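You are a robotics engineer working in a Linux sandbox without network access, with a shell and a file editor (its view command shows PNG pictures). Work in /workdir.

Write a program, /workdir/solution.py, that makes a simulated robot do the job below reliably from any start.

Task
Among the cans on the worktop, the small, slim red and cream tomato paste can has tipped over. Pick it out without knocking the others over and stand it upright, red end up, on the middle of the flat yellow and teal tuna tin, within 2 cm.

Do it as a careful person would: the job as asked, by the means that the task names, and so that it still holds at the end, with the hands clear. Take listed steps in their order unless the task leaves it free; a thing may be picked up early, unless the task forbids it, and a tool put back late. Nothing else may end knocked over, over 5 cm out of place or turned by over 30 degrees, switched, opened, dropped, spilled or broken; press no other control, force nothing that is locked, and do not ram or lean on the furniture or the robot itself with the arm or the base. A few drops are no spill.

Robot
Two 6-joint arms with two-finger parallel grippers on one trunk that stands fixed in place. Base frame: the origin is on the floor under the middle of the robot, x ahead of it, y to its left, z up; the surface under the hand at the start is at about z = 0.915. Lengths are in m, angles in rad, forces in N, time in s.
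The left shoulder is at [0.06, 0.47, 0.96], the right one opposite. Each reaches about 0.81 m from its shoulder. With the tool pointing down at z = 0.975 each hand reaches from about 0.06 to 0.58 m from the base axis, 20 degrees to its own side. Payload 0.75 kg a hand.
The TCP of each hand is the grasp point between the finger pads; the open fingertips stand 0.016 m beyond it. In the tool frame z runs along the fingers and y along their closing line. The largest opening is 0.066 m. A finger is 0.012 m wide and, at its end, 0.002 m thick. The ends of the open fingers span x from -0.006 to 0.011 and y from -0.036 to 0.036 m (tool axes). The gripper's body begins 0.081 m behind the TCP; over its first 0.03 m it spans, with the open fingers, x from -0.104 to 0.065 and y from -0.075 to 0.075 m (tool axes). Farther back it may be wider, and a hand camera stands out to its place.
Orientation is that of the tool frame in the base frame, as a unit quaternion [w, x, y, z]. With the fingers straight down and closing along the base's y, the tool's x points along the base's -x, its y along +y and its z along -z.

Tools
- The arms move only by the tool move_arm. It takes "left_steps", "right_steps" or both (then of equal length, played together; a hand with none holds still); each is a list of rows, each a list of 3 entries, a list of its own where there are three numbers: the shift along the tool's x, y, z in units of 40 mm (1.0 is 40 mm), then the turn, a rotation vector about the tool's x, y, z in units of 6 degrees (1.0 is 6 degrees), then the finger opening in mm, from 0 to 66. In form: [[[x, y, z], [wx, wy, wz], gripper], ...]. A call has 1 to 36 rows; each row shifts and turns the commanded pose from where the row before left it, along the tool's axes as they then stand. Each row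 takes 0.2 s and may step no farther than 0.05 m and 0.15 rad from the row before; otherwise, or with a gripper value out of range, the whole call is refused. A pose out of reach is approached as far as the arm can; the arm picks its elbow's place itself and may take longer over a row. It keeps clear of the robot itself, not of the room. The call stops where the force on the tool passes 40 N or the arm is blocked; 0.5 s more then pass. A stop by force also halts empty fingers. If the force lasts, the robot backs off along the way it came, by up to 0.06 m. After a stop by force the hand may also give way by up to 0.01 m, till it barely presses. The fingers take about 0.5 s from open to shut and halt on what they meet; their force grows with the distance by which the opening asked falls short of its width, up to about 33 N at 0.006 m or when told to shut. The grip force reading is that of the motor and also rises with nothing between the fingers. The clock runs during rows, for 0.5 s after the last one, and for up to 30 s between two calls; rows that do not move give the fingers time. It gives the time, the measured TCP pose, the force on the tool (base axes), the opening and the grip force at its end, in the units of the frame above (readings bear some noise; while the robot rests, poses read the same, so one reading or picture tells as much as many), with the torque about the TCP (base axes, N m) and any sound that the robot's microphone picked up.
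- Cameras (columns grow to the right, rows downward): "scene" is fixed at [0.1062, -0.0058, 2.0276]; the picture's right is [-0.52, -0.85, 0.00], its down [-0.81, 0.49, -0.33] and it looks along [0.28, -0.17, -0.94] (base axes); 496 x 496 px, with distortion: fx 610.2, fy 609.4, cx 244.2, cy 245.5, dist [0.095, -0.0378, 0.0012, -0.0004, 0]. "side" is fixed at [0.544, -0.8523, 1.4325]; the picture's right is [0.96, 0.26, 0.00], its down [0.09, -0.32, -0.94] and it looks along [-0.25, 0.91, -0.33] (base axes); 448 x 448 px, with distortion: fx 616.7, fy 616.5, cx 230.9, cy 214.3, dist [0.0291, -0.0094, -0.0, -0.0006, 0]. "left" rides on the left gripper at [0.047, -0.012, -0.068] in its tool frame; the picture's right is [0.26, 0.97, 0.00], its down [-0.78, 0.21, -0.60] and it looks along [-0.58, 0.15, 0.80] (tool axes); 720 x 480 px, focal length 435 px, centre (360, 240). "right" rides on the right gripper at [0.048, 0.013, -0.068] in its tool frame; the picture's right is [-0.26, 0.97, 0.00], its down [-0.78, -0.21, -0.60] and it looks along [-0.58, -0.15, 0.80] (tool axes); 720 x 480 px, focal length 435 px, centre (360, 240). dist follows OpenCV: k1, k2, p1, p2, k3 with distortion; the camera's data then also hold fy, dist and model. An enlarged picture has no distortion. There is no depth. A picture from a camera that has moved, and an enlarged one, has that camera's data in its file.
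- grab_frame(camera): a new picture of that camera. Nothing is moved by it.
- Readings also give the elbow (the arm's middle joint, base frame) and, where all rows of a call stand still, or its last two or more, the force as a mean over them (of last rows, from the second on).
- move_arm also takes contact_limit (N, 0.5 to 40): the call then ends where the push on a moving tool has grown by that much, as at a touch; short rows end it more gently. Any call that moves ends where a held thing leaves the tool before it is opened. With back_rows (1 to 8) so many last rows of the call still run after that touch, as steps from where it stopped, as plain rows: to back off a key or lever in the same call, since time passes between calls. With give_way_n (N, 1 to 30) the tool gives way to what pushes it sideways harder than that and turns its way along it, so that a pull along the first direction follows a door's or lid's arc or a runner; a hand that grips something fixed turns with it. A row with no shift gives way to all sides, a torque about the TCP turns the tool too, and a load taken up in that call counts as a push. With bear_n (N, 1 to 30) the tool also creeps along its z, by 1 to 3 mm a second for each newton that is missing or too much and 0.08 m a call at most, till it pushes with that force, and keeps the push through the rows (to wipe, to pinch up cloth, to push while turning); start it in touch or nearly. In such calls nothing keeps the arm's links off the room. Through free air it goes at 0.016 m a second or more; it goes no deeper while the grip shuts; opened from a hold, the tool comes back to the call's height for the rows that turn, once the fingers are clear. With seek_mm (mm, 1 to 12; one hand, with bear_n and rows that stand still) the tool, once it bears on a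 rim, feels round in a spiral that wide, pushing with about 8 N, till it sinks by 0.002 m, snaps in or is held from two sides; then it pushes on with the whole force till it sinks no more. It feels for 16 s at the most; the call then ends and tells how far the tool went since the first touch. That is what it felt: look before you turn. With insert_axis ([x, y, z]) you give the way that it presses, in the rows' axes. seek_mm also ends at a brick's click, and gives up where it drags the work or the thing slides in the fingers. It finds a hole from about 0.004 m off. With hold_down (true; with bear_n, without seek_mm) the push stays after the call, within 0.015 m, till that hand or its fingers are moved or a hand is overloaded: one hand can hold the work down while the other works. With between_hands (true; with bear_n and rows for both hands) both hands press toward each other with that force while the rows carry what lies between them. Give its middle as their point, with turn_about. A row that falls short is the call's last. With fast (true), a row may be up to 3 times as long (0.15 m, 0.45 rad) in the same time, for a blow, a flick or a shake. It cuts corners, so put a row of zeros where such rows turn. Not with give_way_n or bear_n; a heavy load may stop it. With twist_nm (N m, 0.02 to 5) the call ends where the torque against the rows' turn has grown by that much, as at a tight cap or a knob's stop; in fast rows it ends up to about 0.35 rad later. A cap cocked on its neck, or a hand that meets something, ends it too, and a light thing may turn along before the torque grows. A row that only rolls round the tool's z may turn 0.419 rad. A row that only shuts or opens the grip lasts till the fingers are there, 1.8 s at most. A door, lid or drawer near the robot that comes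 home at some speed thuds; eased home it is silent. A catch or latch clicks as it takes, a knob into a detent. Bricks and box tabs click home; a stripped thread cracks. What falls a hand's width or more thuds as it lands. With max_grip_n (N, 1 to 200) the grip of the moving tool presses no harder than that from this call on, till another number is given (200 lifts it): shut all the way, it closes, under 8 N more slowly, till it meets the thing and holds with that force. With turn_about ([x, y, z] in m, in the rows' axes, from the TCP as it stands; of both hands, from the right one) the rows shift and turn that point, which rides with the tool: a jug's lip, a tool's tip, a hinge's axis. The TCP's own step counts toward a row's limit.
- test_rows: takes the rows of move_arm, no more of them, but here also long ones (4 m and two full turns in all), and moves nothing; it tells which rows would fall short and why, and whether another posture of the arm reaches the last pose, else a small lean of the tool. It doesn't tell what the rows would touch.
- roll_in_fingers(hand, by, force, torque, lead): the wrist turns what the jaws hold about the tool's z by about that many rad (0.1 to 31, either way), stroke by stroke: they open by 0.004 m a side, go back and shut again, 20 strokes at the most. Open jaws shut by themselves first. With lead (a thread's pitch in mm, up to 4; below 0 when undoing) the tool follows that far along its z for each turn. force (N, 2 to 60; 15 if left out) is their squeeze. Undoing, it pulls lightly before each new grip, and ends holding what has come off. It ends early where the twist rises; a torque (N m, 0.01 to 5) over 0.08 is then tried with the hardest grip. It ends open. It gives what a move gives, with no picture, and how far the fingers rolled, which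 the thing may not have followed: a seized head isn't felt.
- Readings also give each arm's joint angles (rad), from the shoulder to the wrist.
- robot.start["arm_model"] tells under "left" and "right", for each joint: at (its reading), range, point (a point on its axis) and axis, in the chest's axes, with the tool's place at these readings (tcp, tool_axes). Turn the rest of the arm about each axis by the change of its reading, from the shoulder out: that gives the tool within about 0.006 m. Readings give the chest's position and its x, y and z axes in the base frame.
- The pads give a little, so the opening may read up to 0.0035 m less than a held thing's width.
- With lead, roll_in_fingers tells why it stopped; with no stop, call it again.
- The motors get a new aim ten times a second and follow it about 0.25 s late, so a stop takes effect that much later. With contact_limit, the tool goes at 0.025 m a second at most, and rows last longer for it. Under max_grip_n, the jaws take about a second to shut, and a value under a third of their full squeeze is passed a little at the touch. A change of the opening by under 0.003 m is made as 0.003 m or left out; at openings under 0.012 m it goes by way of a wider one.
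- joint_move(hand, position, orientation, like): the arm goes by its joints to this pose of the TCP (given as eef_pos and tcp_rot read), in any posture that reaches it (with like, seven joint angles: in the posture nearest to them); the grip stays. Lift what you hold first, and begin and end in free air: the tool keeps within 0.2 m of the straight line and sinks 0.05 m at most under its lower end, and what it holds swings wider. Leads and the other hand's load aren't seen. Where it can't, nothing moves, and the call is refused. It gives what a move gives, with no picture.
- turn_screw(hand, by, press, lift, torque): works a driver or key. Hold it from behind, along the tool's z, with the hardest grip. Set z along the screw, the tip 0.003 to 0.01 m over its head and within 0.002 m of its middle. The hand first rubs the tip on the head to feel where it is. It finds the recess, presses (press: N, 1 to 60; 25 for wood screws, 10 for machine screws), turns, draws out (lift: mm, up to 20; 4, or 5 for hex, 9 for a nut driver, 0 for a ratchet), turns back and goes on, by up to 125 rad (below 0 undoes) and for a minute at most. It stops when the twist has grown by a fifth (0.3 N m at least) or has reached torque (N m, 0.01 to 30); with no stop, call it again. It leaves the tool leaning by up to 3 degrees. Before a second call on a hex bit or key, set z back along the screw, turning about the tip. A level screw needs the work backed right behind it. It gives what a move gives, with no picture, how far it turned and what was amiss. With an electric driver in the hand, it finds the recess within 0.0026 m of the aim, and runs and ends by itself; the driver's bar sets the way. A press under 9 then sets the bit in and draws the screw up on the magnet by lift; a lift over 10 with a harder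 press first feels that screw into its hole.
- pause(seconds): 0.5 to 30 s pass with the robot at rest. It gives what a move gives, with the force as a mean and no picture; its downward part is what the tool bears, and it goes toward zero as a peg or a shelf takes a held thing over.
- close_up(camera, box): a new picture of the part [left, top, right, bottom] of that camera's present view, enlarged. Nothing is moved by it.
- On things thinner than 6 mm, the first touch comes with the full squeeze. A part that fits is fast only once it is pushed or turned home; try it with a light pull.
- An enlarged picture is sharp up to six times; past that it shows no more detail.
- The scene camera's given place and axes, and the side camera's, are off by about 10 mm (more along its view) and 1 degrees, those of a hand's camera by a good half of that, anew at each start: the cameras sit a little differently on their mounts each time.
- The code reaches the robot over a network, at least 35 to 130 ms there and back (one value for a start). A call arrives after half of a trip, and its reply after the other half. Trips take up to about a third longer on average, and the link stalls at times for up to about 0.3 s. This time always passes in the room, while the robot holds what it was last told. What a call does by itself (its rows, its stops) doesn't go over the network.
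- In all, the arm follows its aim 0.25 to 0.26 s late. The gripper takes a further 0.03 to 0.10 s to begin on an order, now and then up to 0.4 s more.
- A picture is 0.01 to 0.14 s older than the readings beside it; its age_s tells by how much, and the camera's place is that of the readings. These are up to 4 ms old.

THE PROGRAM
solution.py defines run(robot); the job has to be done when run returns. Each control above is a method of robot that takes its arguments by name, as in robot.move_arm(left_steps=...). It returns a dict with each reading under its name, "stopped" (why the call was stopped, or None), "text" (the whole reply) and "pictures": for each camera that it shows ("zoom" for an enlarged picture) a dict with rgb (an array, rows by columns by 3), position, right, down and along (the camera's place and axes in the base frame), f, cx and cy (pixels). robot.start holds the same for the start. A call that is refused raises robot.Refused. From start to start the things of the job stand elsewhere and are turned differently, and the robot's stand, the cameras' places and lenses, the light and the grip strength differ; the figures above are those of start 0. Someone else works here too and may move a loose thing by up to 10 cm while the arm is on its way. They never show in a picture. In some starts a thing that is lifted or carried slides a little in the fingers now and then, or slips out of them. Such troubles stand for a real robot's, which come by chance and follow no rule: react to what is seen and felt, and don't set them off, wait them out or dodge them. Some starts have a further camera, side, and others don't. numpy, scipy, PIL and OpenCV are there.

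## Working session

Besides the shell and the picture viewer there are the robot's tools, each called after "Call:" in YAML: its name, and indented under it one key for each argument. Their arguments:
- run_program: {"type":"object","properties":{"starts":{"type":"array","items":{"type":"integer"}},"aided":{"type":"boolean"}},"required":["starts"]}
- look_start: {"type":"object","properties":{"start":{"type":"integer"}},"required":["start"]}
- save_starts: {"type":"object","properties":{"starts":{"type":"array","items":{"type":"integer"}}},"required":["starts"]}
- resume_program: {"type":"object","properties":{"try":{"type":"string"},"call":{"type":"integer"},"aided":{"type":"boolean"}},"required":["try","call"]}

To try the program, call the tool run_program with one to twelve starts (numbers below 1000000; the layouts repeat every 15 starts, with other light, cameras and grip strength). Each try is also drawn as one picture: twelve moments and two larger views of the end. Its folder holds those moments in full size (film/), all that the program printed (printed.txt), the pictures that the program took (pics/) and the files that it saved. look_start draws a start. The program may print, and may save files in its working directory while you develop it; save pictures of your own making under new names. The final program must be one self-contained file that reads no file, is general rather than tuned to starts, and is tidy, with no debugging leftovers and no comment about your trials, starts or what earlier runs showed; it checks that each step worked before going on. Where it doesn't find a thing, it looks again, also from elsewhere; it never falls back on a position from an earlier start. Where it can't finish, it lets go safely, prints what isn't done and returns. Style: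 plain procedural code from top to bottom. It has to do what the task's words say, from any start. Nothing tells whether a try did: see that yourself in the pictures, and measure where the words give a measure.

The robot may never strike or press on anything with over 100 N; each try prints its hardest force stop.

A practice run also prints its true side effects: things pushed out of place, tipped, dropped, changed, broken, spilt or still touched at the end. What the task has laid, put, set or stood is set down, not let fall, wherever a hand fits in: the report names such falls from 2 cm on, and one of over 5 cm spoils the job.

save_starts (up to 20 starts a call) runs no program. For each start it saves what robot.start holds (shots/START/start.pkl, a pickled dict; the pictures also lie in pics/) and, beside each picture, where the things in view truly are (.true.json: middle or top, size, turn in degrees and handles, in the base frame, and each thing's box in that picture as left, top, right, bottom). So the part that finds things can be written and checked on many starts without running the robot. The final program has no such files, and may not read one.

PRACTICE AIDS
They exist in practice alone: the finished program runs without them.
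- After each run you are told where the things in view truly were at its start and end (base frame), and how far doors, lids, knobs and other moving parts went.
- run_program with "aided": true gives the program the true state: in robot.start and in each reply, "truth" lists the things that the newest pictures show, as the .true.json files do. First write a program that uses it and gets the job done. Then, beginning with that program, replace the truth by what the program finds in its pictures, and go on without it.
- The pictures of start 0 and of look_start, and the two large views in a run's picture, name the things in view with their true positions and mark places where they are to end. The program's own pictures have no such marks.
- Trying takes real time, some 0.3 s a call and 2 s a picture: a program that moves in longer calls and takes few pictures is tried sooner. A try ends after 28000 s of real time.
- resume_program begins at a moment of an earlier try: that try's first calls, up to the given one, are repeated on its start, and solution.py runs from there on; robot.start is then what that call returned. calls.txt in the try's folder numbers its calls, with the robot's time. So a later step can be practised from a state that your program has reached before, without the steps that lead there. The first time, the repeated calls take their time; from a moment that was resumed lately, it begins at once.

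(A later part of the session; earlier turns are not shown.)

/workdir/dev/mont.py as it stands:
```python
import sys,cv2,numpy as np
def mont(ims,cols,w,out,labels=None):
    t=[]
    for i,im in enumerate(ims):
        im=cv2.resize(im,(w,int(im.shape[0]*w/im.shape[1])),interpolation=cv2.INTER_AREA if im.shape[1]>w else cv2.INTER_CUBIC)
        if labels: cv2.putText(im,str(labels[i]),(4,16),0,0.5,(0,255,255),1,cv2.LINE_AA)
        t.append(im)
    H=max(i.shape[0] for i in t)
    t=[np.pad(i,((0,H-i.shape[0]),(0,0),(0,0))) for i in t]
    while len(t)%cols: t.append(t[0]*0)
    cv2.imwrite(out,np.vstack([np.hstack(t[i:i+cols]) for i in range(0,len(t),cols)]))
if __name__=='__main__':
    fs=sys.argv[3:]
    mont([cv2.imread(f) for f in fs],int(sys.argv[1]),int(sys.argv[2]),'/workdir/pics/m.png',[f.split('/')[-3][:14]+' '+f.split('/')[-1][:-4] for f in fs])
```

Call:
run_program:
  starts: [0,2,3,4,5,6,9,10,11,14]
  aided: true

```text
start 0: the program ran to its end; ended at 28 s after 21 calls; force stops 0; side effects: tomato paste can is still touched; picture: runs/008_start0/film.png
truly, at the start (base frame, m): tomato paste can middle [0.48, 0.006, 0.942], turned -90.0 degrees; tuna can middle [0.464, -0.099, 0.935], turned 79.0 degrees; buckle middle [0.425, 0.455, 0.92], turned -60.0 degrees; brass key middle [0.392, 0.554, 0.916], turned to -0.0 degrees (shut -70.0, open 70.0); steel key middle [0.428, 0.532, 0.916], turned to -0.0 degrees (shut -70.0, open 70.0); house keys middle [0.42, 0.56, 0.916], turned -100.0 degrees; gum pack flap middle [0.411, 0.647, 0.939], turned to -0.0 degrees (shut 0.0, open 150.0); gum pack middle [0.411, 0.665, 0.932], turned -98.0 degrees; dark coffee pod middle [0.589, -0.508, 0.939], turned -73.0 degrees;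 coffee maker brew button middle [0.659, -0.534, 1.111], slid to -0.0 (shut 0.0, open 0.002); mild coffee pod middle [0.588, -0.564, 0.939], turned -102.0 degrees; phone middle [0.55, 0.32, 0.92], turned -12.0 degrees; memory stick middle [0.507, 0.67, 0.919], turned -125.0 degrees; white mug middle [0.601, -0.386, 0.961], turned -120.0 degrees; cherry fizz can middle [0.43, 0.15, 0.976], turned -90.0 degrees; coffee pod tray middle [0.59, -0.57, 0.926], turned -90.0 degrees
truly, at the end (base frame, m): tomato paste can middle [0.416, 0.039, 0.959], turned 41.0 degrees; tuna can middle [0.464, -0.099, 0.935], turned 79.0 degrees; cherry fizz can middle [0.43, 0.15, 0.976], turned -90.0 degrees; coconut milk can middle [0.57, 0.01, 0.97], turned -90.0 degrees; iced tea can middle [0.59, 0.14, 0.976], turned -90.0 degrees; lime seltzer can middle [0.6, -0.11, 0.976], turned -90.0 degrees; bar top drawer middle [0.435, -0.14, 0.749], slid to 0.0 (shut 0.0, open 0.21); ginger soda can middle [0.56, -0.24, 0.976], turned -90.0 degrees; phone middle [0.55, 0.32, 0.92], turned -12.0 degrees; dark coffee pod middle [0.589, -0.508, 0.939], turned -73.0 degrees; coffee maker brew button middle [0.659, -0.534, 1.111], slid to -0.0 (shut 0.0, open 0.002); mild coffee pod middle [0.588, -0.564, 0.939], turned -102.0 degrees; color swatch case middle [0.678, 0.315, 0.918], turned -98.0 degrees; white mug middle [0.601, -0.386, 0.961], turned -120.0 degrees; coffee pod tray middle [0.59, -0.57, 0.926], turned -90.0 degrees; decaf coffee pod middle [0.586, -0.62, 0.939], turned -96.0 degrees
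truly, parts that move: brass key turns from -70 (shut) to 70 (open) degrees: -0 at the start, -0 to -0 on the way, -0 at the end; steel key turns from -70 (shut) to 70 (open) degrees: -0 at the start, -0 to -0 on the way, -0 at the end; gum pack flap turns from 0 (shut) to 150 (open) degrees: -0 at the start, -0 to -0 on the way, -0 at the end; coffee maker brew button slides from 0 (shut) to 2 (open) mm: -0 at the start, -0 to -0 on the way, -0 at the end; bar top drawer slides from 0 (shut) to 210 (open) mm: 0 at the start, 0 to 0 on the way, 0 at the end
retry the left arm does not get to its aim

start 2: the program ran to its end; ended at 155 s after 147 calls; force stops 0; side effects: none; picture: runs/008_start2/film.png
truly, at the start (base frame, m): tomato paste can middle [0.43, 0.056, 0.942], turned -90.0 degrees; tuna can middle [0.317, -0.191, 0.935], turned 46.0 degrees; buckle middle [0.375, 0.505, 0.92], turned -60.0 degrees; steel key middle [0.378, 0.582, 0.916], turned to -0.0 degrees (shut -70.0, open 70.0); brass key middle [0.342, 0.604, 0.916], turned to -0.0 degrees (shut -70.0, open 70.0); house keys middle [0.37, 0.61, 0.916], turned -100.0 degrees; coffee maker brew button middle [0.609, -0.484, 1.111], slid to -0.0 (shut 0.0, open 0.002); gum pack flap middle [0.361, 0.697, 0.939], turned to -0.0 degrees (shut 0.0, open 150.0); dark coffee pod middle [0.539, -0.458, 0.939], turned -73.0 degrees; mild coffee pod middle [0.538, -0.514, 0.939], turned -102.0 degrees; phone middle [0.5, 0.37, 0.92], turned -12.0 degrees; cherry fizz can middle [0.38, 0.2, 0.976], turned -90.0 degrees; decaf coffee pod middle [0.536, -0.57, 0.939], turned -96.0 degrees; coffee pod tray middle [0.54, -0.52, 0.926], turned -90.0 degrees; gum pack middle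 [0.361, 0.715, 0.932], turned -98.0 degrees; white mug middle [0.551, -0.336, 0.961], turned -120.0 degrees
truly, at the end (base frame, m): tomato paste can middle [0.431, -0.014, 0.957], turned 20.0 degrees; tuna can middle [0.317, -0.191, 0.935], turned 46.0 degrees; buckle middle [0.375, 0.505, 0.92], turned -60.0 degrees; steel key middle [0.378, 0.582, 0.916], turned to -0.0 degrees (shut -70.0, open 70.0); brass key middle [0.342, 0.604, 0.916], turned to -0.0 degrees (shut -70.0, open 70.0); coffee maker brew button middle [0.609, -0.484, 1.111], slid to -0.0 (shut 0.0, open 0.002); dark coffee pod middle [0.539, -0.458, 0.939], turned -73.0 degrees; gum pack flap middle [0.361, 0.697, 0.939], turned to -0.0 degrees (shut 0.0, open 150.0); mild coffee pod middle [0.538, -0.514, 0.939], turned -102.0 degrees; phone middle [0.5, 0.37, 0.92], turned -12.0 degrees; decaf coffee pod middle [0.536, -0.57, 0.939], turned -96.0 degrees; coffee pod tray middle [0.54, -0.52, 0.926], turned -90.0 degrees; cherry fizz can middle [0.38, 0.2, 0.976], turned -90.0 degrees; gum pack middle [0.361, 0.715, 0.932], turned -98.0 degrees; white mug middle [0.551, -0.336, 0.961], turned -120.0 degrees; coffee maker lid middle [0.679, -0.44, 1.141], turned to -0.0 degrees (shut 0.0, open 85.0)
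truly, parts that move: steel key turns from -70 (shut) to 70 (open) degrees: -0 at the start, -0 to -0 on the way, -0 at the end; brass key turns from -70 (shut) to 70 (open) degrees: -0 at the start, -0 to -0 on the way, -0 at the end; coffee maker brew button slides from 0 (shut) to 2 (open) mm: -0 at the start, -0 to -0 on the way, -0 at the end; gum pack flap turns from 0 (shut) to 150 (open) degrees: -0 at the start, -0 to -0 on the way, -0 at the end; bar top drawer slides from 0 (shut) to 210 (open) mm: 0 at the start, 0 to 0 on the way, 0 at the end; coffee maker lid turns from 0 (shut) to 85 (open) degrees: -0 at the start, -0 to -0 on the way, -0 at the end

start 3: the program ran to its end; ended at 92 s after 78 calls; force stops 0; side effects: none; picture: runs/008_start3/film.png
truly, at the start (base frame, m): tomato paste can middle [0.43, 0.056, 0.942], turned -90.0 degrees; tuna can middle [0.341, -0.05, 0.935], turned 106.0 degrees; buckle middle [0.375, 0.505, 0.92], turned -60.0 degrees; steel key middle [0.378, 0.582, 0.916], turned to -0.0 degrees (shut -70.0, open 70.0); brass key middle [0.342, 0.604, 0.916], turned to -0.0 degrees (shut -70.0, open 70.0); house keys middle [0.37, 0.61, 0.916], turned -100.0 degrees; gum pack flap middle [0.361, 0.697, 0.939], turned to -0.0 degrees (shut 0.0, open 150.0); dark coffee pod middle [0.539, -0.458, 0.939], turned -73.0 degrees; mild coffee pod middle [0.538, -0.514, 0.939], turned -102.0 degrees; phone middle [0.5, 0.37, 0.92], turned -12.0 degrees; decaf coffee pod middle [0.536, -0.57, 0.939], turned -96.0 degrees; cherry fizz can middle [0.38, 0.2, 0.976], turned -90.0 degrees; gum pack middle [0.361, 0.715, 0.932], turned -98.0 degrees; coffee pod tray middle [0.54, -0.52, 0.926], turned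 -90.0 degrees; white mug middle [0.551, -0.336, 0.961], turned -120.0 degrees; coffee maker lid middle [0.679, -0.44, 1.141], turned to -0.0 degrees (shut 0.0, open 85.0)
truly, at the end (base frame, m): tomato paste can middle [0.361, -0.076, 0.997], turned 53.0 degrees; tuna can middle [0.342, -0.05, 0.935], turned 106.0 degrees; buckle middle [0.375, 0.505, 0.92], turned -60.0 degrees; steel key middle [0.378, 0.582, 0.916], turned to -0.0 degrees (shut -70.0, open 70.0); brass key middle [0.342, 0.604, 0.916], turned to -0.0 degrees (shut -70.0, open 70.0); dark coffee pod middle [0.539, -0.458, 0.939], turned -73.0 degrees; mild coffee pod middle [0.538, -0.514, 0.939], turned -102.0 degrees; phone middle [0.5, 0.37, 0.92], turned -12.0 degrees; decaf coffee pod middle [0.536, -0.57, 0.939], turned -96.0 degrees; coffee pod tray middle [0.54, -0.52, 0.926], turned -90.0 degrees; cherry fizz can middle [0.38, 0.2, 0.976], turned -90.0 degrees; white mug middle [0.551, -0.336, 0.961], turned -120.0 degrees; coffee maker lid middle [0.679, -0.44, 1.141], turned to -0.0 degrees (shut 0.0, open 85.0); lanyard middle [0.521, 0.676, 0.92]; ginger soda can middle [0.51, -0.19, 0.976], turned -90.0 degrees; blue mug middle [0.539, -0.713, 0.961], turned 110.0 degrees
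truly, parts that move: steel key turns from -70 (shut) to 70 (open) degrees: -0 at the start, -0 to -0 on the way, -0 at the end; brass key turns from -70 (shut) to 70 (open) degrees: -0 at the start, -0 to -0 on the way, -0 at the end; gum pack flap turns from 0 (shut) to 150 (open) degrees: -0 at the start, -0 to -0 on the way, -0 at the end; coffee maker lid turns from 0 (shut) to 85 (open) degrees: -0 at the start, -0 to -0 on the way, -0 at the end; bar top drawer slides from 0 (shut) to 210 (open) mm: 0 at the start, 0 to 0 on the way, 0 at the end

start 4: the program ran to its end; ended at 62 s after 55 calls; force stops 0; side effects: none; picture: runs/008_start4/film.png
truly, at the start (base frame, m): tomato paste can middle [0.48, 0.106, 0.942], turned -90.0 degrees; tuna can middle [0.46, -0.133, 0.935], turned -84.0 degrees; buckle middle [0.425, 0.555, 0.92], turned -60.0 degrees; cherry fizz can middle [0.43, 0.25, 0.976], turned -90.0 degrees; brass key middle [0.392, 0.654, 0.916], turned to -0.0 degrees (shut -70.0, open 70.0); steel key middle [0.428, 0.632, 0.916], turned to -0.0 degrees (shut -70.0, open 70.0); phone middle [0.55, 0.42, 0.92], turned -12.0 degrees; mild coffee pod middle [0.588, -0.464, 0.939], turned -102.0 degrees; decaf coffee pod middle [0.586, -0.52, 0.939], turned -96.0 degrees; dark coffee pod middle [0.589, -0.408, 0.939], turned -73.0 degrees; gum pack flap middle [0.411, 0.747, 0.939], turned to -0.0 degrees (shut 0.0, open 150.0); coffee pod tray middle [0.59, -0.47, 0.926], turned -90.0 degrees; gum pack middle [0.411, 0.765, 0.932], turned -98.0 degrees; blue mug middle [0.589, -0.663, 0.961], turned 110.0 degrees; iced tea can middle [0.59, 0.24, 0.976], turned -90.0 degrees; white mug middle [0.601, -0.286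, 0.961], turned -120.0 degrees
truly, at the end (base frame, m): tomato paste can middle [0.459, -0.136, 0.997], turned 63.0 degrees; tuna can middle [0.46, -0.133, 0.935], turned -84.0 degrees; buckle middle [0.425, 0.555, 0.92], turned -60.0 degrees; brass key middle [0.392, 0.654, 0.916], turned to -0.0 degrees (shut -70.0, open 70.0); steel key middle [0.428, 0.632, 0.916], turned to -0.0 degrees (shut -70.0, open 70.0); cherry fizz can middle [0.43, 0.25, 0.976], turned -90.0 degrees; phone middle [0.55, 0.42, 0.92], turned -12.0 degrees; mild coffee pod middle [0.588, -0.464, 0.939], turned -102.0 degrees; decaf coffee pod middle [0.586, -0.52, 0.939], turned -96.0 degrees; dark coffee pod middle [0.589, -0.408, 0.939], turned -73.0 degrees; gum pack flap middle [0.411, 0.747, 0.939], turned to -0.0 degrees (shut 0.0, open 150.0); coffee pod tray middle [0.59, -0.47, 0.926], turned -90.0 degrees; gum pack middle [0.411, 0.765, 0.932], turned -98.0 degrees; blue mug middle [0.589, -0.663, 0.961], turned 110.0 degrees; white mug middle [0.601, -0.286, 0.961], turned -120.0 degrees; iced tea can middle [0.59, 0.24, 0.976], turned -90.0 degrees
truly, parts that move: brass key turns from -70 (shut) to 70 (open) degrees: -0 at the start, -0 to -0 on the way, -0 at the end; steel key turns from -70 (shut) to 70 (open) degrees: -0 at the start, -0 to -0 on the way, -0 at the end; gum pack flap turns from 0 (shut) to 150 (open) degrees: -0 at the start, -0 to -0 on the way, -0 at the end; coffee maker lid turns from 0 (shut) to 85 (open) degrees: -0 at the start, -0 to -0 on the way, -0 at the end

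start 5: the program ran to its end; ended at 164 s after 130 calls; force stops 0; side effects: none; picture: runs/008_start5/film.png
truly, at the start (base frame, m): tomato paste can middle [0.43, 0.106, 0.942], turned -90.0 degrees; tuna can middle [0.336, 0.053, 0.935], turned -55.0 degrees; buckle middle [0.375, 0.555, 0.92], turned -60.0 degrees; cherry fizz can middle [0.38, 0.25, 0.976], turned -90.0 degrees; steel key middle [0.378, 0.632, 0.916], turned to -0.0 degrees (shut -70.0, open 70.0); brass key middle [0.342, 0.654, 0.916], turned to -0.0 degrees (shut -70.0, open 70.0); phone middle [0.5, 0.42, 0.92], turned -12.0 degrees; house keys middle [0.37, 0.66, 0.916], turned -100.0 degrees; mild coffee pod middle [0.538, -0.464, 0.939], turned -102.0 degrees; decaf coffee pod middle [0.536, -0.52, 0.939], turned -96.0 degrees; dark coffee pod middle [0.539, -0.408, 0.939], turned -73.0 degrees; coffee pod tray middle [0.54, -0.47, 0.926], turned -90.0 degrees; gum pack flap middle [0.361, 0.747, 0.939], turned to -0.0 degrees (shut 0.0, open 150.0); blue mug middle [0.539, -0.663, 0.961], turned 110.0 degrees; iced tea can middle [0.54, 0.24, 0.976], turned -90.0 degrees; white mug middle [0.551, -0.286, 0.961], turned -120.0 degrees
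truly, at the end (base frame, m): tomato paste can middle [0.399, -0.075, 0.957], turned 63.0 degrees; tuna can middle [0.336, 0.053, 0.935], turned -55.0 degrees; buckle middle [0.375, 0.555, 0.92], turned -60.0 degrees; steel key middle [0.378, 0.632, 0.916], turned to -0.0 degrees (shut -70.0, open 70.0); cherry fizz can middle [0.38, 0.25, 0.976], turned -90.0 degrees; brass key middle [0.342, 0.654, 0.916], turned to -0.0 degrees (shut -70.0, open 70.0); phone middle [0.5, 0.42, 0.92], turned -12.0 degrees; mild coffee pod middle [0.538, -0.464, 0.939], turned -102.0 degrees; decaf coffee pod middle [0.536, -0.52, 0.939], turned -96.0 degrees; dark coffee pod middle [0.539, -0.408, 0.939], turned -73.0 degrees; coffee pod tray middle [0.54, -0.47, 0.926], turned -90.0 degrees; blue mug middle [0.539, -0.663, 0.961], turned 110.0 degrees; white mug middle [0.551, -0.286, 0.961], turned -120.0 degrees; iced tea can middle [0.54, 0.24, 0.976], turned -90.0 degrees; coffee maker lid middle [0.679, -0.39, 1.141], turned to -0.0 degrees (shut 0.0, open 85.0); color swatch case middle [0.628, 0.415, 0.918], turned -98.0 degrees
truly, parts that move: steel key turns from -70 (shut) to 70 (open) degrees: -0 at the start, -0 to -0 on the way, -0 at the end; brass key turns from -70 (shut) to 70 (open) degrees: -0 at the start, -0 to -0 on the way, -0 at the end; gum pack flap turns from 0 (shut) to 150 (open) degrees: -0 at the start, -0 to -0 on the way, -0 at the end; coffee maker lid turns from 0 (shut) to 85 (open) degrees: -0 at the start, -0 to -0 on the way, -0 at the end

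start 6: the program ran to its end; ended at 65 s after 57 calls; force stops 0; side effects: none; picture: runs/008_start6/film.png
truly, at the start (base frame, m): tomato paste can middle [0.43, 0.106, 0.942], turned -90.0 degrees; tuna can middle [0.344, -0.163, 0.935], turned -119.0 degrees; buckle middle [0.375, 0.555, 0.92], turned -60.0 degrees; cherry fizz can middle [0.38, 0.25, 0.976], turned -90.0 degrees; steel key middle [0.378, 0.632, 0.916], turned to -0.0 degrees (shut -70.0, open 70.0); brass key middle [0.342, 0.654, 0.916], turned to -0.0 degrees (shut -70.0, open 70.0); phone middle [0.5, 0.42, 0.92], turned -12.0 degrees; house keys middle [0.37, 0.66, 0.916], turned -100.0 degrees; mild coffee pod middle [0.538, -0.464, 0.939], turned -102.0 degrees; decaf coffee pod middle [0.536, -0.52, 0.939], turned -96.0 degrees; dark coffee pod middle [0.539, -0.408, 0.939], turned -73.0 degrees; coffee pod tray middle [0.54, -0.47, 0.926], turned -90.0 degrees; gum pack flap middle [0.361, 0.747, 0.939], turned to -0.0 degrees (shut 0.0, open 150.0); blue mug middle [0.539, -0.663, 0.961], turned 110.0 degrees; iced tea can middle [0.54, 0.24, 0.976], turned -90.0 degrees; white mug middle [0.551, -0.286, 0.961], turned -120.0 degrees
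truly, at the end (base frame, m): tomato paste can middle [0.357, -0.147, 0.997], turned 67.0 degrees; tuna can middle [0.344, -0.163, 0.935], turned -119.0 degrees; cherry fizz can middle [0.38, 0.25, 0.976], turned -90.0 degrees; brass key middle [0.342, 0.654, 0.916], turned to -0.0 degrees (shut -70.0, open 70.0); phone middle [0.5, 0.42, 0.92], turned -12.0 degrees; mild coffee pod middle [0.538, -0.464, 0.939], turned -102.0 degrees; decaf coffee pod middle [0.536, -0.52, 0.939], turned -96.0 degrees; dark coffee pod middle [0.539, -0.408, 0.939], turned -73.0 degrees; coffee pod tray middle [0.54, -0.47, 0.926], turned -90.0 degrees; gum pack flap middle [0.361, 0.747, 0.939], turned to -0.0 degrees (shut 0.0, open 150.0); blue mug middle [0.539, -0.663, 0.961], turned 110.0 degrees; white mug middle [0.551, -0.286, 0.961], turned -120.0 degrees; iced tea can middle [0.54, 0.24, 0.976], turned -90.0 degrees; gum pack middle [0.361, 0.765, 0.932], turned -98.0 degrees; coffee maker lid middle [0.679, -0.39, 1.141], turned to -0.0 degrees (shut 0.0, open 85.0); color swatch case middle [0.628, 0.415, 0.918], turned -98.0 degrees
truly, parts that move: steel key turns from -70 (shut) to 70 (open) degrees: -0 at the start, -0 to -0 on the way, -0 at the end; brass key turns from -70 (shut) to 70 (open) degrees: -0 at the start, -0 to -0 on the way, -0 at the end; gum pack flap turns from 0 (shut) to 150 (open) degrees: -0 at the start, -0 to -0 on the way, -0 at the end; coffee maker lid turns from 0 (shut) to 85 (open) degrees: -0 at the start, -0 to -0 on the way, -0 at the end; coffee maker brew button slides from 0 (shut) to 2 (open) mm: -0 at the start, -0 to -0 on the way, -0 at the end

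start 9: the program ran to its end; ended at 109 s after 96 calls; force stops 0; side effects: none; picture: runs/008_start9/film.png
truly, at the start (base frame, m): tomato paste can middle [0.48, 0.006, 0.942], turned -90.0 degrees; tuna can middle [0.391, -0.053, 0.935], turned 35.0 degrees; buckle middle [0.425, 0.455, 0.92], turned -60.0 degrees; brass key middle [0.392, 0.554, 0.916], turned to -0.0 degrees (shut -70.0, open 70.0); steel key middle [0.428, 0.532, 0.916], turned to -0.0 degrees (shut -70.0, open 70.0); house keys middle [0.42, 0.56, 0.916], turned -100.0 degrees; gum pack flap middle [0.411, 0.647, 0.939], turned to -0.0 degrees (shut 0.0, open 150.0); gum pack middle [0.411, 0.665, 0.932], turned -98.0 degrees; dark coffee pod middle [0.589, -0.508, 0.939], turned -73.0 degrees; mild coffee pod middle [0.588, -0.564, 0.939], turned -102.0 degrees; phone middle [0.55, 0.32, 0.92], turned -12.0 degrees; memory stick middle [0.507, 0.67, 0.919], turned -125.0 degrees; white mug middle [0.601, -0.386, 0.961], turned -120.0 degrees; coffee pod tray middle [0.59, -0.57, 0.926], turned -90.0 degrees; decaf coffee pod middle [0.586, -0.62, 0.939], turned -96.0 degrees; ginger soda can middle [0.56, -0.24, 0.976], turned -90.0 degrees
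truly, at the end (base frame, m): tomato paste can middle [0.387, -0.056, 0.997], turned 33.0 degrees; tuna can middle [0.391, -0.053, 0.935], turned 35.0 degrees; buckle middle [0.425, 0.455, 0.92], turned -60.0 degrees; brass key middle [0.392, 0.554, 0.916], turned to -0.0 degrees (shut -70.0, open 70.0); steel key middle [0.428, 0.532, 0.916], turned to -0.0 degrees (shut -70.0, open 70.0); gum pack flap middle [0.411, 0.647, 0.939], turned to -0.0 degrees (shut 0.0, open 150.0); gum pack middle [0.411, 0.665, 0.932], turned -98.0 degrees; dark coffee pod middle [0.589, -0.508, 0.939], turned -73.0 degrees; mild coffee pod middle [0.588, -0.564, 0.939], turned -102.0 degrees; memory stick middle [0.507, 0.67, 0.919], turned -125.0 degrees; white mug middle [0.601, -0.386, 0.961], turned -120.0 degrees; phone middle [0.55, 0.32, 0.92], turned -12.0 degrees; coffee pod tray middle [0.59, -0.57, 0.926], turned -90.0 degrees; decaf coffee pod middle [0.586, -0.62, 0.939], turned -96.0 degrees; ginger soda can middle [0.56, -0.24, 0.976], turned -90.0 degrees; lanyard middle [0.571, 0.626, 0.92]
truly, parts that move: brass key turns from -70 (shut) to 70 (open) degrees: -0 at the start, -0 to -0 on the way, -0 at the end; steel key turns from -70 (shut) to 70 (open) degrees: -0 at the start, -0 to -0 on the way, -0 at the end; gum pack flap turns from 0 (shut) to 150 (open) degrees: -0 at the start, -0 to -0 on the way, -0 at the end; coffee maker lid turns from 0 (shut) to 85 (open) degrees: -0 at the start, -0 to -0 on the way, -0 at the end

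start 10: the program ran to its end; ended at 64 s after 59 calls; force stops 0; side effects: none; picture: runs/008_start10/film.png
truly, at the start (base frame, m): tomato paste can middle [0.48, 0.056, 0.942], turned -90.0 degrees; tuna can middle [0.428, -0.203, 0.935], turned -82.0 degrees; buckle middle [0.425, 0.505, 0.92], turned -60.0 degrees; brass key middle [0.392, 0.604, 0.916], turned to -0.0 degrees (shut -70.0, open 70.0); steel key middle [0.428, 0.582, 0.916], turned to -0.0 degrees (shut -70.0, open 70.0); gum pack flap middle [0.411, 0.697, 0.939], turned to -0.0 degrees (shut 0.0, open 150.0); cherry fizz can middle [0.43, 0.2, 0.976], turned -90.0 degrees; gum pack middle [0.411, 0.715, 0.932], turned -98.0 degrees; phone middle [0.55, 0.37, 0.92], turned -12.0 degrees; dark coffee pod middle [0.589, -0.458, 0.939], turned -73.0 degrees; mild coffee pod middle [0.588, -0.514, 0.939], turned -102.0 degrees; decaf coffee pod middle [0.586, -0.57, 0.939], turned -96.0 degrees; coffee pod tray middle [0.59, -0.52, 0.926], turned -90.0 degrees; white mug middle [0.601, -0.336, 0.961], turned -120.0 degrees; memory stick middle [0.507, 0.72, 0.919], turned -125.0 degrees; lanyard middle [0.571, 0.676, 0.92]
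truly, at the end (base frame, m): tomato paste can middle [0.444, -0.212, 0.997], turned 45.0 degrees; tuna can middle [0.428, -0.203, 0.935], turned -81.0 degrees; buckle middle [0.425, 0.505, 0.92], turned -60.0 degrees; brass key middle [0.392, 0.604, 0.916], turned to -0.0 degrees (shut -70.0, open 70.0); steel key middle [0.428, 0.582, 0.916], turned to -0.0 degrees (shut -70.0, open 70.0); gum pack flap middle [0.411, 0.697, 0.939], turned to -0.0 degrees (shut 0.0, open 150.0); cherry fizz can middle [0.43, 0.2, 0.976], turned -90.0 degrees; gum pack middle [0.411, 0.715, 0.932], turned -98.0 degrees; dark coffee pod middle [0.589, -0.458, 0.939], turned -73.0 degrees; mild coffee pod middle [0.588, -0.514, 0.939], turned -102.0 degrees; phone middle [0.55, 0.37, 0.92], turned -12.0 degrees; decaf coffee pod middle [0.586, -0.57, 0.939], turned -96.0 degrees; coffee pod tray middle [0.59, -0.52, 0.926], turned -90.0 degrees; white mug middle [0.601, -0.336, 0.961], turned -120.0 degrees; lanyard middle [0.571, 0.676, 0.92]; ginger soda can middle [0.56, -0.19, 0.976], turned -90.0 degrees
truly, parts that move: brass key turns from -70 (shut) to 70 (open) degrees: -0 at the start, -0 to -0 on the way, -0 at the end; steel key turns from -70 (shut) to 70 (open) degrees: -0 at the start, -0 to -0 on the way, -0 at the end; gum pack flap turns from 0 (shut) to 150 (open) degrees: -0 at the start, -0 to -0 on the way, -0 at the end; coffee maker lid turns from 0 (shut) to 85 (open) degrees: -0 at the start, -0 to -0 on the way, -0 at the end

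start 11: the program ran to its end; ended at 98 s after 88 calls; force stops 0; side effects: none; picture: runs/008_start11/film.png
truly, at the start (base frame, m): tomato paste can middle [0.43, 0.006, 0.942], turned -90.0 degrees; tuna can middle [0.277, -0.079, 0.935], turned -107.0 degrees; buckle middle [0.375, 0.455, 0.92], turned -60.0 degrees; brass key middle [0.342, 0.554, 0.916], turned to -0.0 degrees (shut -70.0, open 70.0); steel key middle [0.378, 0.532, 0.916], turned to -0.0 degrees (shut -70.0, open 70.0); house keys middle [0.37, 0.56, 0.916], turned -100.0 degrees; gum pack flap middle [0.361, 0.647, 0.939], turned to -0.0 degrees (shut 0.0, open 150.0); gum pack middle [0.361, 0.665, 0.932], turned -98.0 degrees; coffee maker brew button middle [0.609, -0.534, 1.111], slid to -0.0 (shut 0.0, open 0.002); dark coffee pod middle [0.539, -0.508, 0.939], turned -73.0 degrees; mild coffee pod middle [0.538, -0.564, 0.939], turned -102.0 degrees; white mug middle [0.551, -0.386, 0.961], turned -120.0 degrees; phone middle [0.5, 0.32, 0.92], turned -12.0 degrees; coffee pod tray middle [0.54, -0.57, 0.926], turned -90.0 degrees; decaf coffee pod middle [0.536, -0.62, 0.939], turned -96.0 degrees; ginger soda can middle [0.51, -0.24, 0.976], turned -90.0 degrees
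truly, at the end (base frame, m): tomato paste can middle [0.28, -0.07, 0.997], turned 82.0 degrees; tuna can middle [0.277, -0.079, 0.935], turned -108.0 degrees; buckle middle [0.375, 0.455, 0.92], turned -60.0 degrees; brass key middle [0.342, 0.554, 0.916], turned to -0.0 degrees (shut -70.0, open 70.0); steel key middle [0.378, 0.532, 0.916], turned to -0.0 degrees (shut -70.0, open 70.0); gum pack flap middle [0.361, 0.647, 0.939], turned to -0.0 degrees (shut 0.0, open 150.0); gum pack middle [0.361, 0.665, 0.932], turned -98.0 degrees; coffee maker brew button middle [0.609, -0.534, 1.111], slid to -0.0 (shut 0.0, open 0.002); dark coffee pod middle [0.539, -0.508, 0.939], turned -73.0 degrees; mild coffee pod middle [0.538, -0.564, 0.939], turned -102.0 degrees; white mug middle [0.551, -0.386, 0.961], turned -120.0 degrees; phone middle [0.5, 0.32, 0.92], turned -12.0 degrees; coffee pod tray middle [0.54, -0.57, 0.926], turned -90.0 degrees; decaf coffee pod middle [0.536, -0.62, 0.939], turned -96.0 degrees; lanyard middle [0.521, 0.626, 0.92]; ginger soda can middle [0.51, -0.24, 0.976], turned -90.0 degrees
truly, parts that move: brass key turns from -70 (shut) to 70 (open) degrees: -0 at the start, -0 to -0 on the way, -0 at the end; steel key turns from -70 (shut) to 70 (open) degrees: -0 at the start, -0 to -0 on the way, -0 at the end; gum pack flap turns from 0 (shut) to 150 (open) degrees: -0 at the start, -0 to -0 on the way, -0 at the end; coffee maker brew button slides from 0 (shut) to 2 (open) mm: -0 at the start, -0 to -0 on the way, -0 at the end; bar top drawer slides from 0 (shut) to 210 (open) mm: 0 at the start, 0 to 0 on the way, 0 at the end; coffee maker lid turns from 0 (shut) to 85 (open) degrees: -0 at the start, -0 to -0 on the way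, -0 at the end

start 14: the program ran to its end; ended at 69 s after 60 calls; force stops 0; side effects: none; picture: runs/008_start14/film.png
truly, at the start (base frame, m): tomato paste can middle [0.43, 0.056, 0.942], turned -90.0 degrees; tuna can middle [0.408, -0.243, 0.935], turned 64.0 degrees; buckle middle [0.375, 0.505, 0.92], turned -60.0 degrees; steel key middle [0.378, 0.582, 0.916], turned to -0.0 degrees (shut -70.0, open 70.0); brass key middle [0.342, 0.604, 0.916], turned to -0.0 degrees (shut -70.0, open 70.0); house keys middle [0.37, 0.61, 0.916], turned -100.0 degrees; gum pack flap middle [0.361, 0.697, 0.939], turned to -0.0 degrees (shut 0.0, open 150.0); dark coffee pod middle [0.539, -0.458, 0.939], turned -73.0 degrees; mild coffee pod middle [0.538, -0.514, 0.939], turned -102.0 degrees; phone middle [0.5, 0.37, 0.92], turned -12.0 degrees; cherry fizz can middle [0.38, 0.2, 0.976], turned -90.0 degrees; decaf coffee pod middle [0.536, -0.57, 0.939], turned -96.0 degrees; coffee pod tray middle [0.54, -0.52, 0.926], turned -90.0 degrees; gum pack middle [0.361, 0.715, 0.932], turned -98.0 degrees; white mug middle [0.551, -0.336, 0.961], turned -120.0 degrees; memory stick middle [0.457, 0.72, 0.919], turned -125.0 degrees
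truly, at the end (base frame, m): tomato paste can middle [0.411, -0.247, 0.997], turned 61.0 degrees; tuna can middle [0.408, -0.243, 0.935], turned 64.0 degrees; buckle middle [0.375, 0.505, 0.92], turned -60.0 degrees; steel key middle [0.378, 0.582, 0.916], turned to -0.0 degrees (shut -70.0, open 70.0); brass key middle [0.342, 0.604, 0.916], turned to -0.0 degrees (shut -70.0, open 70.0); gum pack flap middle [0.361, 0.697, 0.939], turned to -0.0 degrees (shut 0.0, open 150.0); dark coffee pod middle [0.539, -0.458, 0.939], turned -73.0 degrees; mild coffee pod middle [0.538, -0.514, 0.939], turned -102.0 degrees; phone middle [0.5, 0.37, 0.92], turned -12.0 degrees; decaf coffee pod middle [0.536, -0.57, 0.939], turned -96.0 degrees; cherry fizz can middle [0.38, 0.2, 0.976], turned -90.0 degrees; gum pack middle [0.361, 0.715, 0.932], turned -98.0 degrees; coffee pod tray middle [0.54, -0.52, 0.926], turned -90.0 degrees; white mug middle [0.551, -0.336, 0.961], turned -120.0 degrees; memory stick middle [0.457, 0.72, 0.919], turned -125.0 degrees; coffee maker lid middle [0.679, -0.44, 1.141], turned to -0.0 degrees (shut 0.0, open 85.0)
truly, parts that move: steel key turns from -70 (shut) to 70 (open) degrees: -0 at the start, -0 to -0 on the way, -0 at the end; brass key turns from -70 (shut) to 70 (open) degrees: -0 at the start, -0 to -0 on the way, -0 at the end; gum pack flap turns from 0 (shut) to 150 (open) degrees: -0 at the start, -0 to -0 on the way, -0 at the end; bar top drawer slides from 0 (shut) to 210 (open) mm: 0 at the start, 0 to 0 on the way, 0 at the end; coffee maker lid turns from 0 (shut) to 85 (open) degrees: -0 at the start, -0 to -0 on the way, -0 at the end
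```

```bash
cd /workdir; for i in 2 5 3; do echo == $i; grep -E "shut|carry|[0-9]over|survey|MOVED|lean" runs/008_start$i/out.txt | cut -c1-140; done; for i in 0 4 6 9 10 11 14; do echo == $i; grep -E "shut|carry s|[0-9]over|MOVED" runs/008_start$i/out.txt | cut -c1-130; done
```

```text
== 2
0survey t=0 [0.43, 0.056, 0.942] 90 -90.0 [0.317, -0.191, 0.935]
left lean 32 end 1 from v0 to -24 goal [ 0.375 -0.05   0.958] lift [-0.021  0.     0.051] q [ 1.   0.5  1.3 -0.5  1.  -1.9] [ 1.2  0.5  1.4 
0shut t=16 [0.429, 0.057, 0.942] 90 -90.0 [0.317, -0.191, 0.935] [0.4204 0.0557 0.9376] 0.0515 [ 5.2 -7.2 -0.1]
carry None [ 0.0002  0.0006 -0.0016]
0over t=24 [0.374, -0.047, 0.979] 1 58.0 [0.317, -0.191, 0.935] [ 0.3779 -0.0506  0.9889] 0.0513 [ 1.  -3.4  4.7]
1survey t=40 [0.375, -0.049, 0.957] 0 58.0 [0.317, -0.191, 0.935]
right lean 45 end 1.0 from 18 to 18 goal [ 0.317 -0.191  0.998] lift [-0.027 -0.009  0.065] q [ 1.1  0.3  1.7 -0.9  0.7  1.3] [ 1.1 -0.2  2.
1shut t=50 [0.305, 0.003, 0.957] 0 60.0 [0.317, -0.191, 0.935] [ 0.3788 -0.0467  0.9662] 0.0 [ -6.8 -13.5  -1.4]
carry None [-0.0022 -0.0021  0.    ]
1over t=54 [0.305, 0.003, 0.957] 0 60.0 [0.317, -0.191, 0.935] [ 0.3176 -0.1922  1.0305] 0.0 [ 3.6 12.6  1.8]
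2survey t=69 [0.305, 0.003, 0.957] 0 60.0 [0.317, -0.191, 0.935]
right lean 45 end 1.0 from 28 to 28 goal [ 0.317 -0.191  0.998] lift [-0.025 -0.013  0.066] q [ 1.3  0.3  1.7 -0.8  0.7  1.3] [ 1.  -0.3  2.
2shut t=82 [0.334, -0.004, 0.957] 0 43.0 [0.317, -0.191, 0.935] [0.3082 0.0056 0.9641] 0.0519 [-1.6  0.1  5.5]
carry stopped in row 7 (right hand): the held thing left the tool; the commanded pose is now the measured one [-0.0358  0.1751 -0.004 ]
2over t=85 [0.326, -0.012, 0.957] 0 51.0 [0.317, -0.191, 0.935] [ 0.2839 -0.0145  1.0265] 0.0222 [-1.3 -9.5 -3.6]
3survey t=92 [0.326, -0.012, 0.957] 0 51.0 [0.317, -0.191, 0.935]
right lean 45 end 1.0 from 25 to 25 goal [ 0.317 -0.191  0.998] lift [-0.026 -0.012  0.065] q [ 1.2  0.3  1.7 -0.8  0.7  1.3] [ 1.  -0.3  2.
3shut t=104 [0.379, -0.012, 0.957] 0 41.0 [0.317, -0.191, 0.935] [ 0.3297 -0.0103  0.9651] 0.0 [-1.   1.8 -6.9]
carry None [-0.0017 -0.0025  0.004 ]
3over t=108 [0.379, -0.012, 0.957] 0 41.0 [0.317, -0.191, 0.935] [ 0.318  -0.1922  1.0345] 0.0 [ 3.9 13.4  2.6]
4survey t=124 [0.379, -0.012, 0.957] 0 41.0 [0.317, -0.191, 0.935]
right lean 45 end 1.0 from 20 to 20 goal [ 0.317 -0.191  0.998] lift [-0.027 -0.01   0.065] q [ 1.1  0.4  1.5 -0.8  0.8  1.3] [ 1.1 -0.2  2.
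4shut t=136 [0.431, -0.014, 0.957] 0 20.0 [0.317, -0.191, 0.935] [ 0.384  -0.0101  0.9648] 0.0 [-3.9 -3.5  2.8]
carry None [-0.0011 -0.0017  0.0003]
4over t=140 [0.431, -0.014, 0.957] 0 20.0 [0.317, -0.191, 0.935] [ 0.3187 -0.1917  1.0308] 0.0 [ 3.4 12.6  2.2]
5survey t=155 [0.431, -0.014, 0.957] 0 20.0 [0.317, -0.191, 0.935]
== 5
0survey t=0 [0.43, 0.106, 0.942] 90 -90.0 [0.336, 0.053, 0.935]
left lean 32 end 1 from v0 to -5 goal [ 0.425 -0.05   0.958] lift [-0.021  0.021  0.051] q [ 1.   0.4  1.6 -0.6  0.9 -1.9] [ 1.2  0.8  1.  -
0shut t=22 [0.431, 0.117, 0.942] 90 -86.0 [0.336, 0.053, 0.935] [0.4218 0.1066 0.9381] 0.0504 [-9.1 13.6 -0.8]
carry None [-0.0012 -0.0003 -0.0053]
0over t=30 [0.429, -0.039, 0.977] 7 67.0 [0.336, 0.053, 0.935] [ 0.4268 -0.0506  0.9852] 0.0498 [-7.3 23.1 -3. ]
1survey t=46 [0.423, -0.034, 0.957] 0 65.0 [0.336, 0.053, 0.935]
right lean 45 end 1.0 from 15 to 15 goal [0.336 0.053 0.998] lift [-0.027 -0.007  0.066] q [ 1.   0.4  1.5 -0.8  0.8  1.2] [ 1.3  0.6  1.1 -
1shut t=59 [0.461, 0.05, 0.957] 0 63.0 [0.336, 0.053, 0.935] [ 0.4245 -0.032   0.9652] 0.0 [ -8.4 -13.8  -1.2]
carry None [ 0.0003  0.0001 -0.001 ]
1over t=63 [0.461, 0.05, 0.957] 0 63.0 [0.336, 0.053, 0.935] [0.3392 0.0539 1.0295] 0.0 [ -6.1 -23.1  -6.1]
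2survey t=83 [0.461, 0.05, 0.957] 0 63.0 [0.336, 0.053, 0.935]
right lean 45 end 1.0 from 32 to 32 goal [0.336 0.053 0.998] lift [-0.024 -0.015  0.065] q [ 1.   0.7  1.1 -0.5  0.7  0.7] [ 1.2  0.4  1.3 -
2shut t=95 [0.464, 0.046, 0.958] 0 62.0 [0.336, 0.053, 0.935] [0.4639 0.0505 0.9643] 0.0528 [-5.5 -6.7  2.6]
carry stopped in row 13 (right hand): the held thing left the tool; the commanded pose is now the measured one [ 0.0124 -0.0026 -0.0062]
2over t=99 [0.407, 0.039, 0.957] 0 56.0 [0.336, 0.053, 0.935] [0.3509 0.052  1.0243] 0.0 [3.1 6.8 3.6]
3survey t=107 [0.407, 0.039, 0.957] 0 56.0 [0.336, 0.053, 0.935]
left lean 55 end 1.0 from -16 to -16 goal [ 0.4   -0.075  0.958] lift [-0.002 -0.034  0.026] q [ 1.   0.4  1.4 -0.5  0.9  1. ] [ 1.1  0.8  0
3shut t=123 [0.417, 0.049, 0.957] 0 65.0 [0.336, 0.053, 0.935] [0.4116 0.0379 0.9651] 0.0528 [ 3.5 -8.2 10.1]
carry None [-0.0023 -0.0002 -0.0058]
3over t=126 [0.405, -0.065, 0.976] 2 64.0 [0.336, 0.053, 0.935] [ 0.4006 -0.076   0.9847] 0.0528 [-12.   29.   -7.9]
4survey t=143 [0.406, -0.066, 0.957] 0 64.0 [0.336, 0.053, 0.935]
right lean 45 end 1.0 from 14 to 14 goal [0.336 0.053 0.998] lift [-0.027 -0.007  0.066] q [ 1.1  0.3  1.7 -0.8  0.7  1.3] [ 1.3  0.6  1.1 -
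4shut t=154 [0.407, -0.07, 0.958] 0 63.0 [0.336, 0.053, 0.935] [ 0.4096 -0.0647  0.9647] 0.052 [-6.3 -8.7  1.4]
carry stopped in row 9 (right hand): the held thing left the tool; the commanded pose is now the measured one [ 0.0396 -0.1149 -0.0021]
4over t=156 [0.399, -0.075, 0.957] 0 63.0 [0.336, 0.053, 0.935] [ 0.3785 -0.0612  1.0284] 0.0 [ 4.7 12.8  4. ]
5survey t=163 [0.399, -0.075, 0.957] 0 63.0 [0.336, 0.053, 0.935]
== 3
0survey t=0 [0.43, 0.056, 0.942] 90 -90.0 [0.341, -0.05, 0.935]
left lean 32 end 1 from v0 to -19 goal [0.325 0.1   0.958] lift [-0.021  0.     0.051] q [ 1.   0.5  1.3 -0.5  1.  -1.9] [ 1.2  0.1  2.1 -1.
0shut t=14 [0.432, 0.044, 0.942] 90 -91.0 [0.341, -0.05, 0.935] [0.421  0.0558 0.9372] 0.0528 [-7.6 12.2  0.7]
carry stopped in row 6 (left hand): the held thing left the tool; the commanded pose is now the measured one [ 0.0702 -0.0422 -0.0059]
0over t=17 [0.423, 0.051, 0.942] 90 -92.0 [0.341, -0.05, 0.935] [0.398  0.0568 0.9846] 0.0 [-5.9 10.2 -4.6]
1survey t=26 [0.423, 0.051, 0.942] 90 -92.0 [0.341, -0.05, 0.935]
left lean 26 end 1 from v0 to -19 goal [0.325 0.1   0.958] lift [-0.018  0.001  0.052] q [ 1.   0.5  1.3 -0.4  1.1 -2. ] [ 1.3  0.1  2.1 -1.
1shut t=40 [0.424, 0.041, 0.942] 90 -95.0 [0.341, -0.05, 0.935] [0.4162 0.052  0.9378] 0.0526 [ 0.2 -3.8  8.8]
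carry None [-0.0013  0.0002 -0.0006]
1over t=48 [0.317, 0.082, 0.983] 6 75.0 [0.341, -0.05, 0.935] [0.3265 0.0992 0.9899] 0.0528 [  2.4 -15.2  -5. ]
2survey t=62 [0.324, 0.081, 0.957] 0 70.0 [0.341, -0.05, 0.935]
left lean 45 end 1.0 from -21 to -21 goal [ 0.341 -0.05   0.998] lift [-0.026  0.01   0.066] q [ 1.2  0.1  1.9 -0.9  0.7  1.4] [ 1.3  0.5  1
2shut t=72 [0.337, 0.059, 0.958] 0 52.0 [0.341, -0.05, 0.935] [0.328  0.0803 0.9644] 0.0517 [-6.7 13.3  0.1]
carry None [-0.0035 -0.002  -0.0065]
2over t=76 [0.35, -0.072, 1.018] 0 54.0 [0.341, -0.05, 0.935] [ 0.3403 -0.0531  1.024 ] 0.0517 [-6.  23.2 -8.7]
3survey t=92 [0.361, -0.076, 0.997] 0 53.0 [0.342, -0.05, 0.935]
== 0
0shut t=16 [0.478, 0.013, 0.942] 90 -89.0 [0.464, -0.099, 0.935] [0.4723 0.0062 0.9396] 0.0521 [-4.8  7.8  3. ]
0over t=24 [0.415, 0.038, 0.958] 1 42.0 [0.464, -0.099, 0.935] [0.426  0.0223 0.9876] 0.0496 [  9.3 -17.8  -2.4]
== 4
0shut t=12 [0.48, 0.106, 0.942] 90 -90.0 [0.46, -0.133, 0.935] [0.4721 0.1066 0.9367] 0.0519 [-11.3  14.4  -0.5]
0over t=20 [0.439, 0.026, 0.977] 3 60.0 [0.46, -0.133, 0.935] [0.4543 0.0249 0.9893] 0.0495 [ 1.6 -4.5  4.8]
1shut t=44 [0.439, 0.018, 0.958] 1 60.0 [0.46, -0.133, 0.935] [0.4415 0.0253 0.966 ] 0.0511 [-2.5 -4.5  1.7]
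1over t=48 [0.456, -0.141, 1.014] 2 62.0 [0.46, -0.133, 0.935] [ 0.4609 -0.1336  1.0256] 0.0499 [13.4 15.8  0.1]
== 6
0shut t=14 [0.43, 0.106, 0.942] 90 -90.0 [0.344, -0.163, 0.935] [0.4235 0.1062 0.9392] 0.051 [-6.4  6.6  1.1]
0over t=21 [0.364, -0.022, 0.966] 4 56.0 [0.344, -0.163, 0.935] [ 0.376  -0.0258  0.9867] 0.051 [-4.7 16.2 -0.8]
1shut t=46 [0.373, -0.005, 0.958] 1 67.0 [0.344, -0.163, 0.935] [ 0.3681 -0.0208  0.9668] 0.0528 [-4.4 -5.5  2.4]
1over t=50 [0.353, -0.149, 1.02] 2 67.0 [0.344, -0.163, 0.935] [ 0.3451 -0.1626  1.0294] 0.0528 [ 4.7 13.7  0.3]
== 9
0shut t=16 [0.48, 0.008, 0.942] 90 -89.0 [0.391, -0.053, 0.935] [0.4722 0.0064 0.937 ] 0.0519 [-10.8  15.7   0.7]
0over t=25 [0.349, 0.075, 1.057] 2 54.0 [0.391, -0.053, 0.935] [0.351  0.0722 1.0618] 0.0519 [  5.5 -18.5   0.1]
1shut t=55 [0.332, 0.17, 0.957] 0 40.0 [0.391, -0.053, 0.935] [0.3523 0.0701 0.9648] 0.0 [-6.6 13.9 -1.6]
1over t=60 [0.332, 0.17, 0.957] 0 40.0 [0.391, -0.053, 0.935] [ 0.3927 -0.0518  1.0272] 0.0 [-11.3  24.5  -8.2]
2shut t=88 [0.333, 0.169, 0.958] 0 40.0 [0.391, -0.053, 0.935] [0.3364 0.1682 0.9649] 0.0525 [-5.8 10.  -0.1]
2over t=94 [0.387, -0.052, 1.018] 1 40.0 [0.391, -0.053, 0.935] [ 0.3917 -0.054   1.0237] 0.0525 [-11.   30.   -9.8]
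== 10
0shut t=13 [0.48, 0.059, 0.942] 90 -90.0 [0.428, -0.203, 0.935] [0.4715 0.0563 0.9383] 0.0518 [ 1.5 -4.4  7.8]
0over t=21 [0.448, -0.044, 0.972] 4 61.0 [0.428, -0.203, 0.935] [ 0.4522 -0.0484  0.9836] 0.0518 [-0.5  3.4  2.4]
1shut t=45 [0.468, -0.059, 0.958] 1 45.0 [0.428, -0.203, 0.935] [ 0.4539 -0.0462  0.9634] 0.0532 [-8.5 -8.4  1. ]
1over t=49 [0.441, -0.213, 1.018] 1 44.0 [0.428, -0.203, 0.935] [ 0.4293 -0.2031  1.0238] 0.0532 [11.1 12.7 -0.8]
== 11
0shut t=12 [0.43, 0.003, 0.942] 90 -90.0 [0.277, -0.079, 0.935] [0.4241 0.0059 0.9391] 0.052 [ 3.6 -9.   8.2]
0over t=20 [0.391, -0.002, 0.967] 2 74.0 [0.277, -0.079, 0.935] [ 0.4004 -0.0008  0.9794] 0.052 [  8.3 -21.4  -3.1]
1shut t=43 [0.449, -0.003, 0.957] 0 78.0 [0.277, -0.079, 0.935] [ 0.3977 -0.0023  0.9654] 0.0 [-7.7 16.1 -0.5]
1over t=46 [0.449, -0.003, 0.957] 0 78.0 [0.277, -0.079, 0.935] [ 0.2798 -0.0785  1.0272] 0.0 [-2.7 27.3 -6.7]
2shut t=77 [0.448, 0.005, 0.958] 0 82.0 [0.277, -0.079, 0.935] [ 0.4536 -0.0009  0.9653] 0.0528 [-10.3 -16.3  -0.2]
2over t=81 [0.274, -0.072, 1.023] 1 82.0 [0.277, -0.079, 0.935] [ 0.2777 -0.0778  1.0294] 0.0528 [ 6.  16.3 -0.1]
== 14
0shut t=14 [0.429, 0.063, 0.942] 90 -87.0 [0.408, -0.243, 0.935] [0.4221 0.0557 0.937 ] 0.0512 [-0.7 -1.9  7.5]
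0over t=22 [0.408, -0.091, 0.985] 4 65.0 [0.408, -0.243, 0.935] [ 0.4025 -0.1005  0.9862] 0.0512 [-6.8 19.6 -1.5]
1shut t=50 [0.411, -0.099, 0.958] 0 61.0 [0.408, -0.243, 0.935] [ 0.4112 -0.0911  0.9646] 0.0527 [ -6.5 -11.6  -0.3]
1over t=54 [0.407, -0.249, 1.018] 1 61.0 [0.408, -0.243, 0.935] [ 0.4093 -0.2423  1.026 ] 0.0527 [11.  12.8 -0.2]
```

```bash
cd /workdir; for i in 2 5 9 11; do echo == $i; grep -E "^1(far|near|shut)" runs/008_start$i/out.txt | cut -c1-110; done; cat > dev/pick.py <<'EOF'
import sys,pickle,glob; sys.path.insert(0,'/workdir/dev')
from mont import mont
ims=[];lab=[];cache={}
for a in sys.argv[3:]:
    run,st,tags=a.split(':')
    d=f'/workdir/runs/{int(run):03d}_start{st}'
    L=cache.setdefault(d,pickle.load(open(d+'/log.pkl','rb')))
    for t in tags.split(','):
        for e in L:
            if e['tag']==t: ims.append(e['pic']['rgb'][:,:,::-1].copy()); lab.append(f'{st} {t}')
mont(ims,int(sys.argv[1]),int(sys.argv[2]),'/workdir/pics/m.png',lab)
EOF
python3 dev/pick.py 4 360 8:0:0shut,0over 8:4:0shut,0over,1shut,1over 8:6:0shut,0over 8:5:0shut,0over,2shut,4shut 8:3:0near,0shut,2near,2shut
```

```text
== 2
1far t=44 [0.375, -0.049, 0.957] 0 58.0 [0.317, -0.191, 0.935] [ 0.2743 -0.0805  1.0617] 0.066 [-1.2 -5.2  1.3
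1near t=47 [0.305, 0.003, 0.957] 0 60.0 [0.317, -0.191, 0.935] [ 0.3259 -0.0642  0.9889] 0.066 [ -4.1 -13.   -
1shut t=50 [0.305, 0.003, 0.957] 0 60.0 [0.317, -0.191, 0.935] [ 0.3788 -0.0467  0.9662] 0.0 [ -6.8 -13.5  -1.
== 5
1far t=50 [0.423, -0.034, 0.957] 0 65.0 [0.336, 0.053, 0.935] [ 0.3197 -0.0635  1.058 ] 0.066 [ -6.4 -15.   -6
1near t=56 [0.461, 0.05, 0.957] 0 63.0 [0.336, 0.053, 0.935] [ 0.3752 -0.0472  0.9922] 0.066 [-0.6 -0.6 -7. ]
1shut t=59 [0.461, 0.05, 0.957] 0 63.0 [0.336, 0.053, 0.935] [ 0.4245 -0.032   0.9652] 0.0 [ -8.4 -13.8  -1.2]
== 9
1far t=49 [0.349, 0.072, 0.957] 0 53.0 [0.391, -0.053, 0.935] [0.247  0.1094 1.0613] 0.0659 [0.  0.9 4.6]
1near t=52 [0.331, 0.17, 0.957] 0 39.0 [0.391, -0.053, 0.935] [0.3007 0.0883 0.9888] 0.0659 [-0.7 -4.   5.3]
1shut t=55 [0.332, 0.17, 0.957] 0 40.0 [0.391, -0.053, 0.935] [0.3523 0.0701 0.9648] 0.0 [-6.6 13.9 -1.6]
== 11
1far t=37 [0.394, 0.0, 0.957] 0 74.0 [0.277, -0.079, 0.935] [0.2884 0.009  1.0602] 0.066 [-5.7 18.2 -6.1]
1near t=39 [0.449, -0.003, 0.957] 0 78.0 [0.277, -0.079, 0.935] [0.3434 0.0039 0.9902] 0.066 [-1.7  1.8  4. ]
1shut t=43 [0.449, -0.003, 0.957] 0 78.0 [0.277, -0.079, 0.935] [ 0.3977 -0.0023  0.9654] 0.0 [-7.7 16.1 -0.5]
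```

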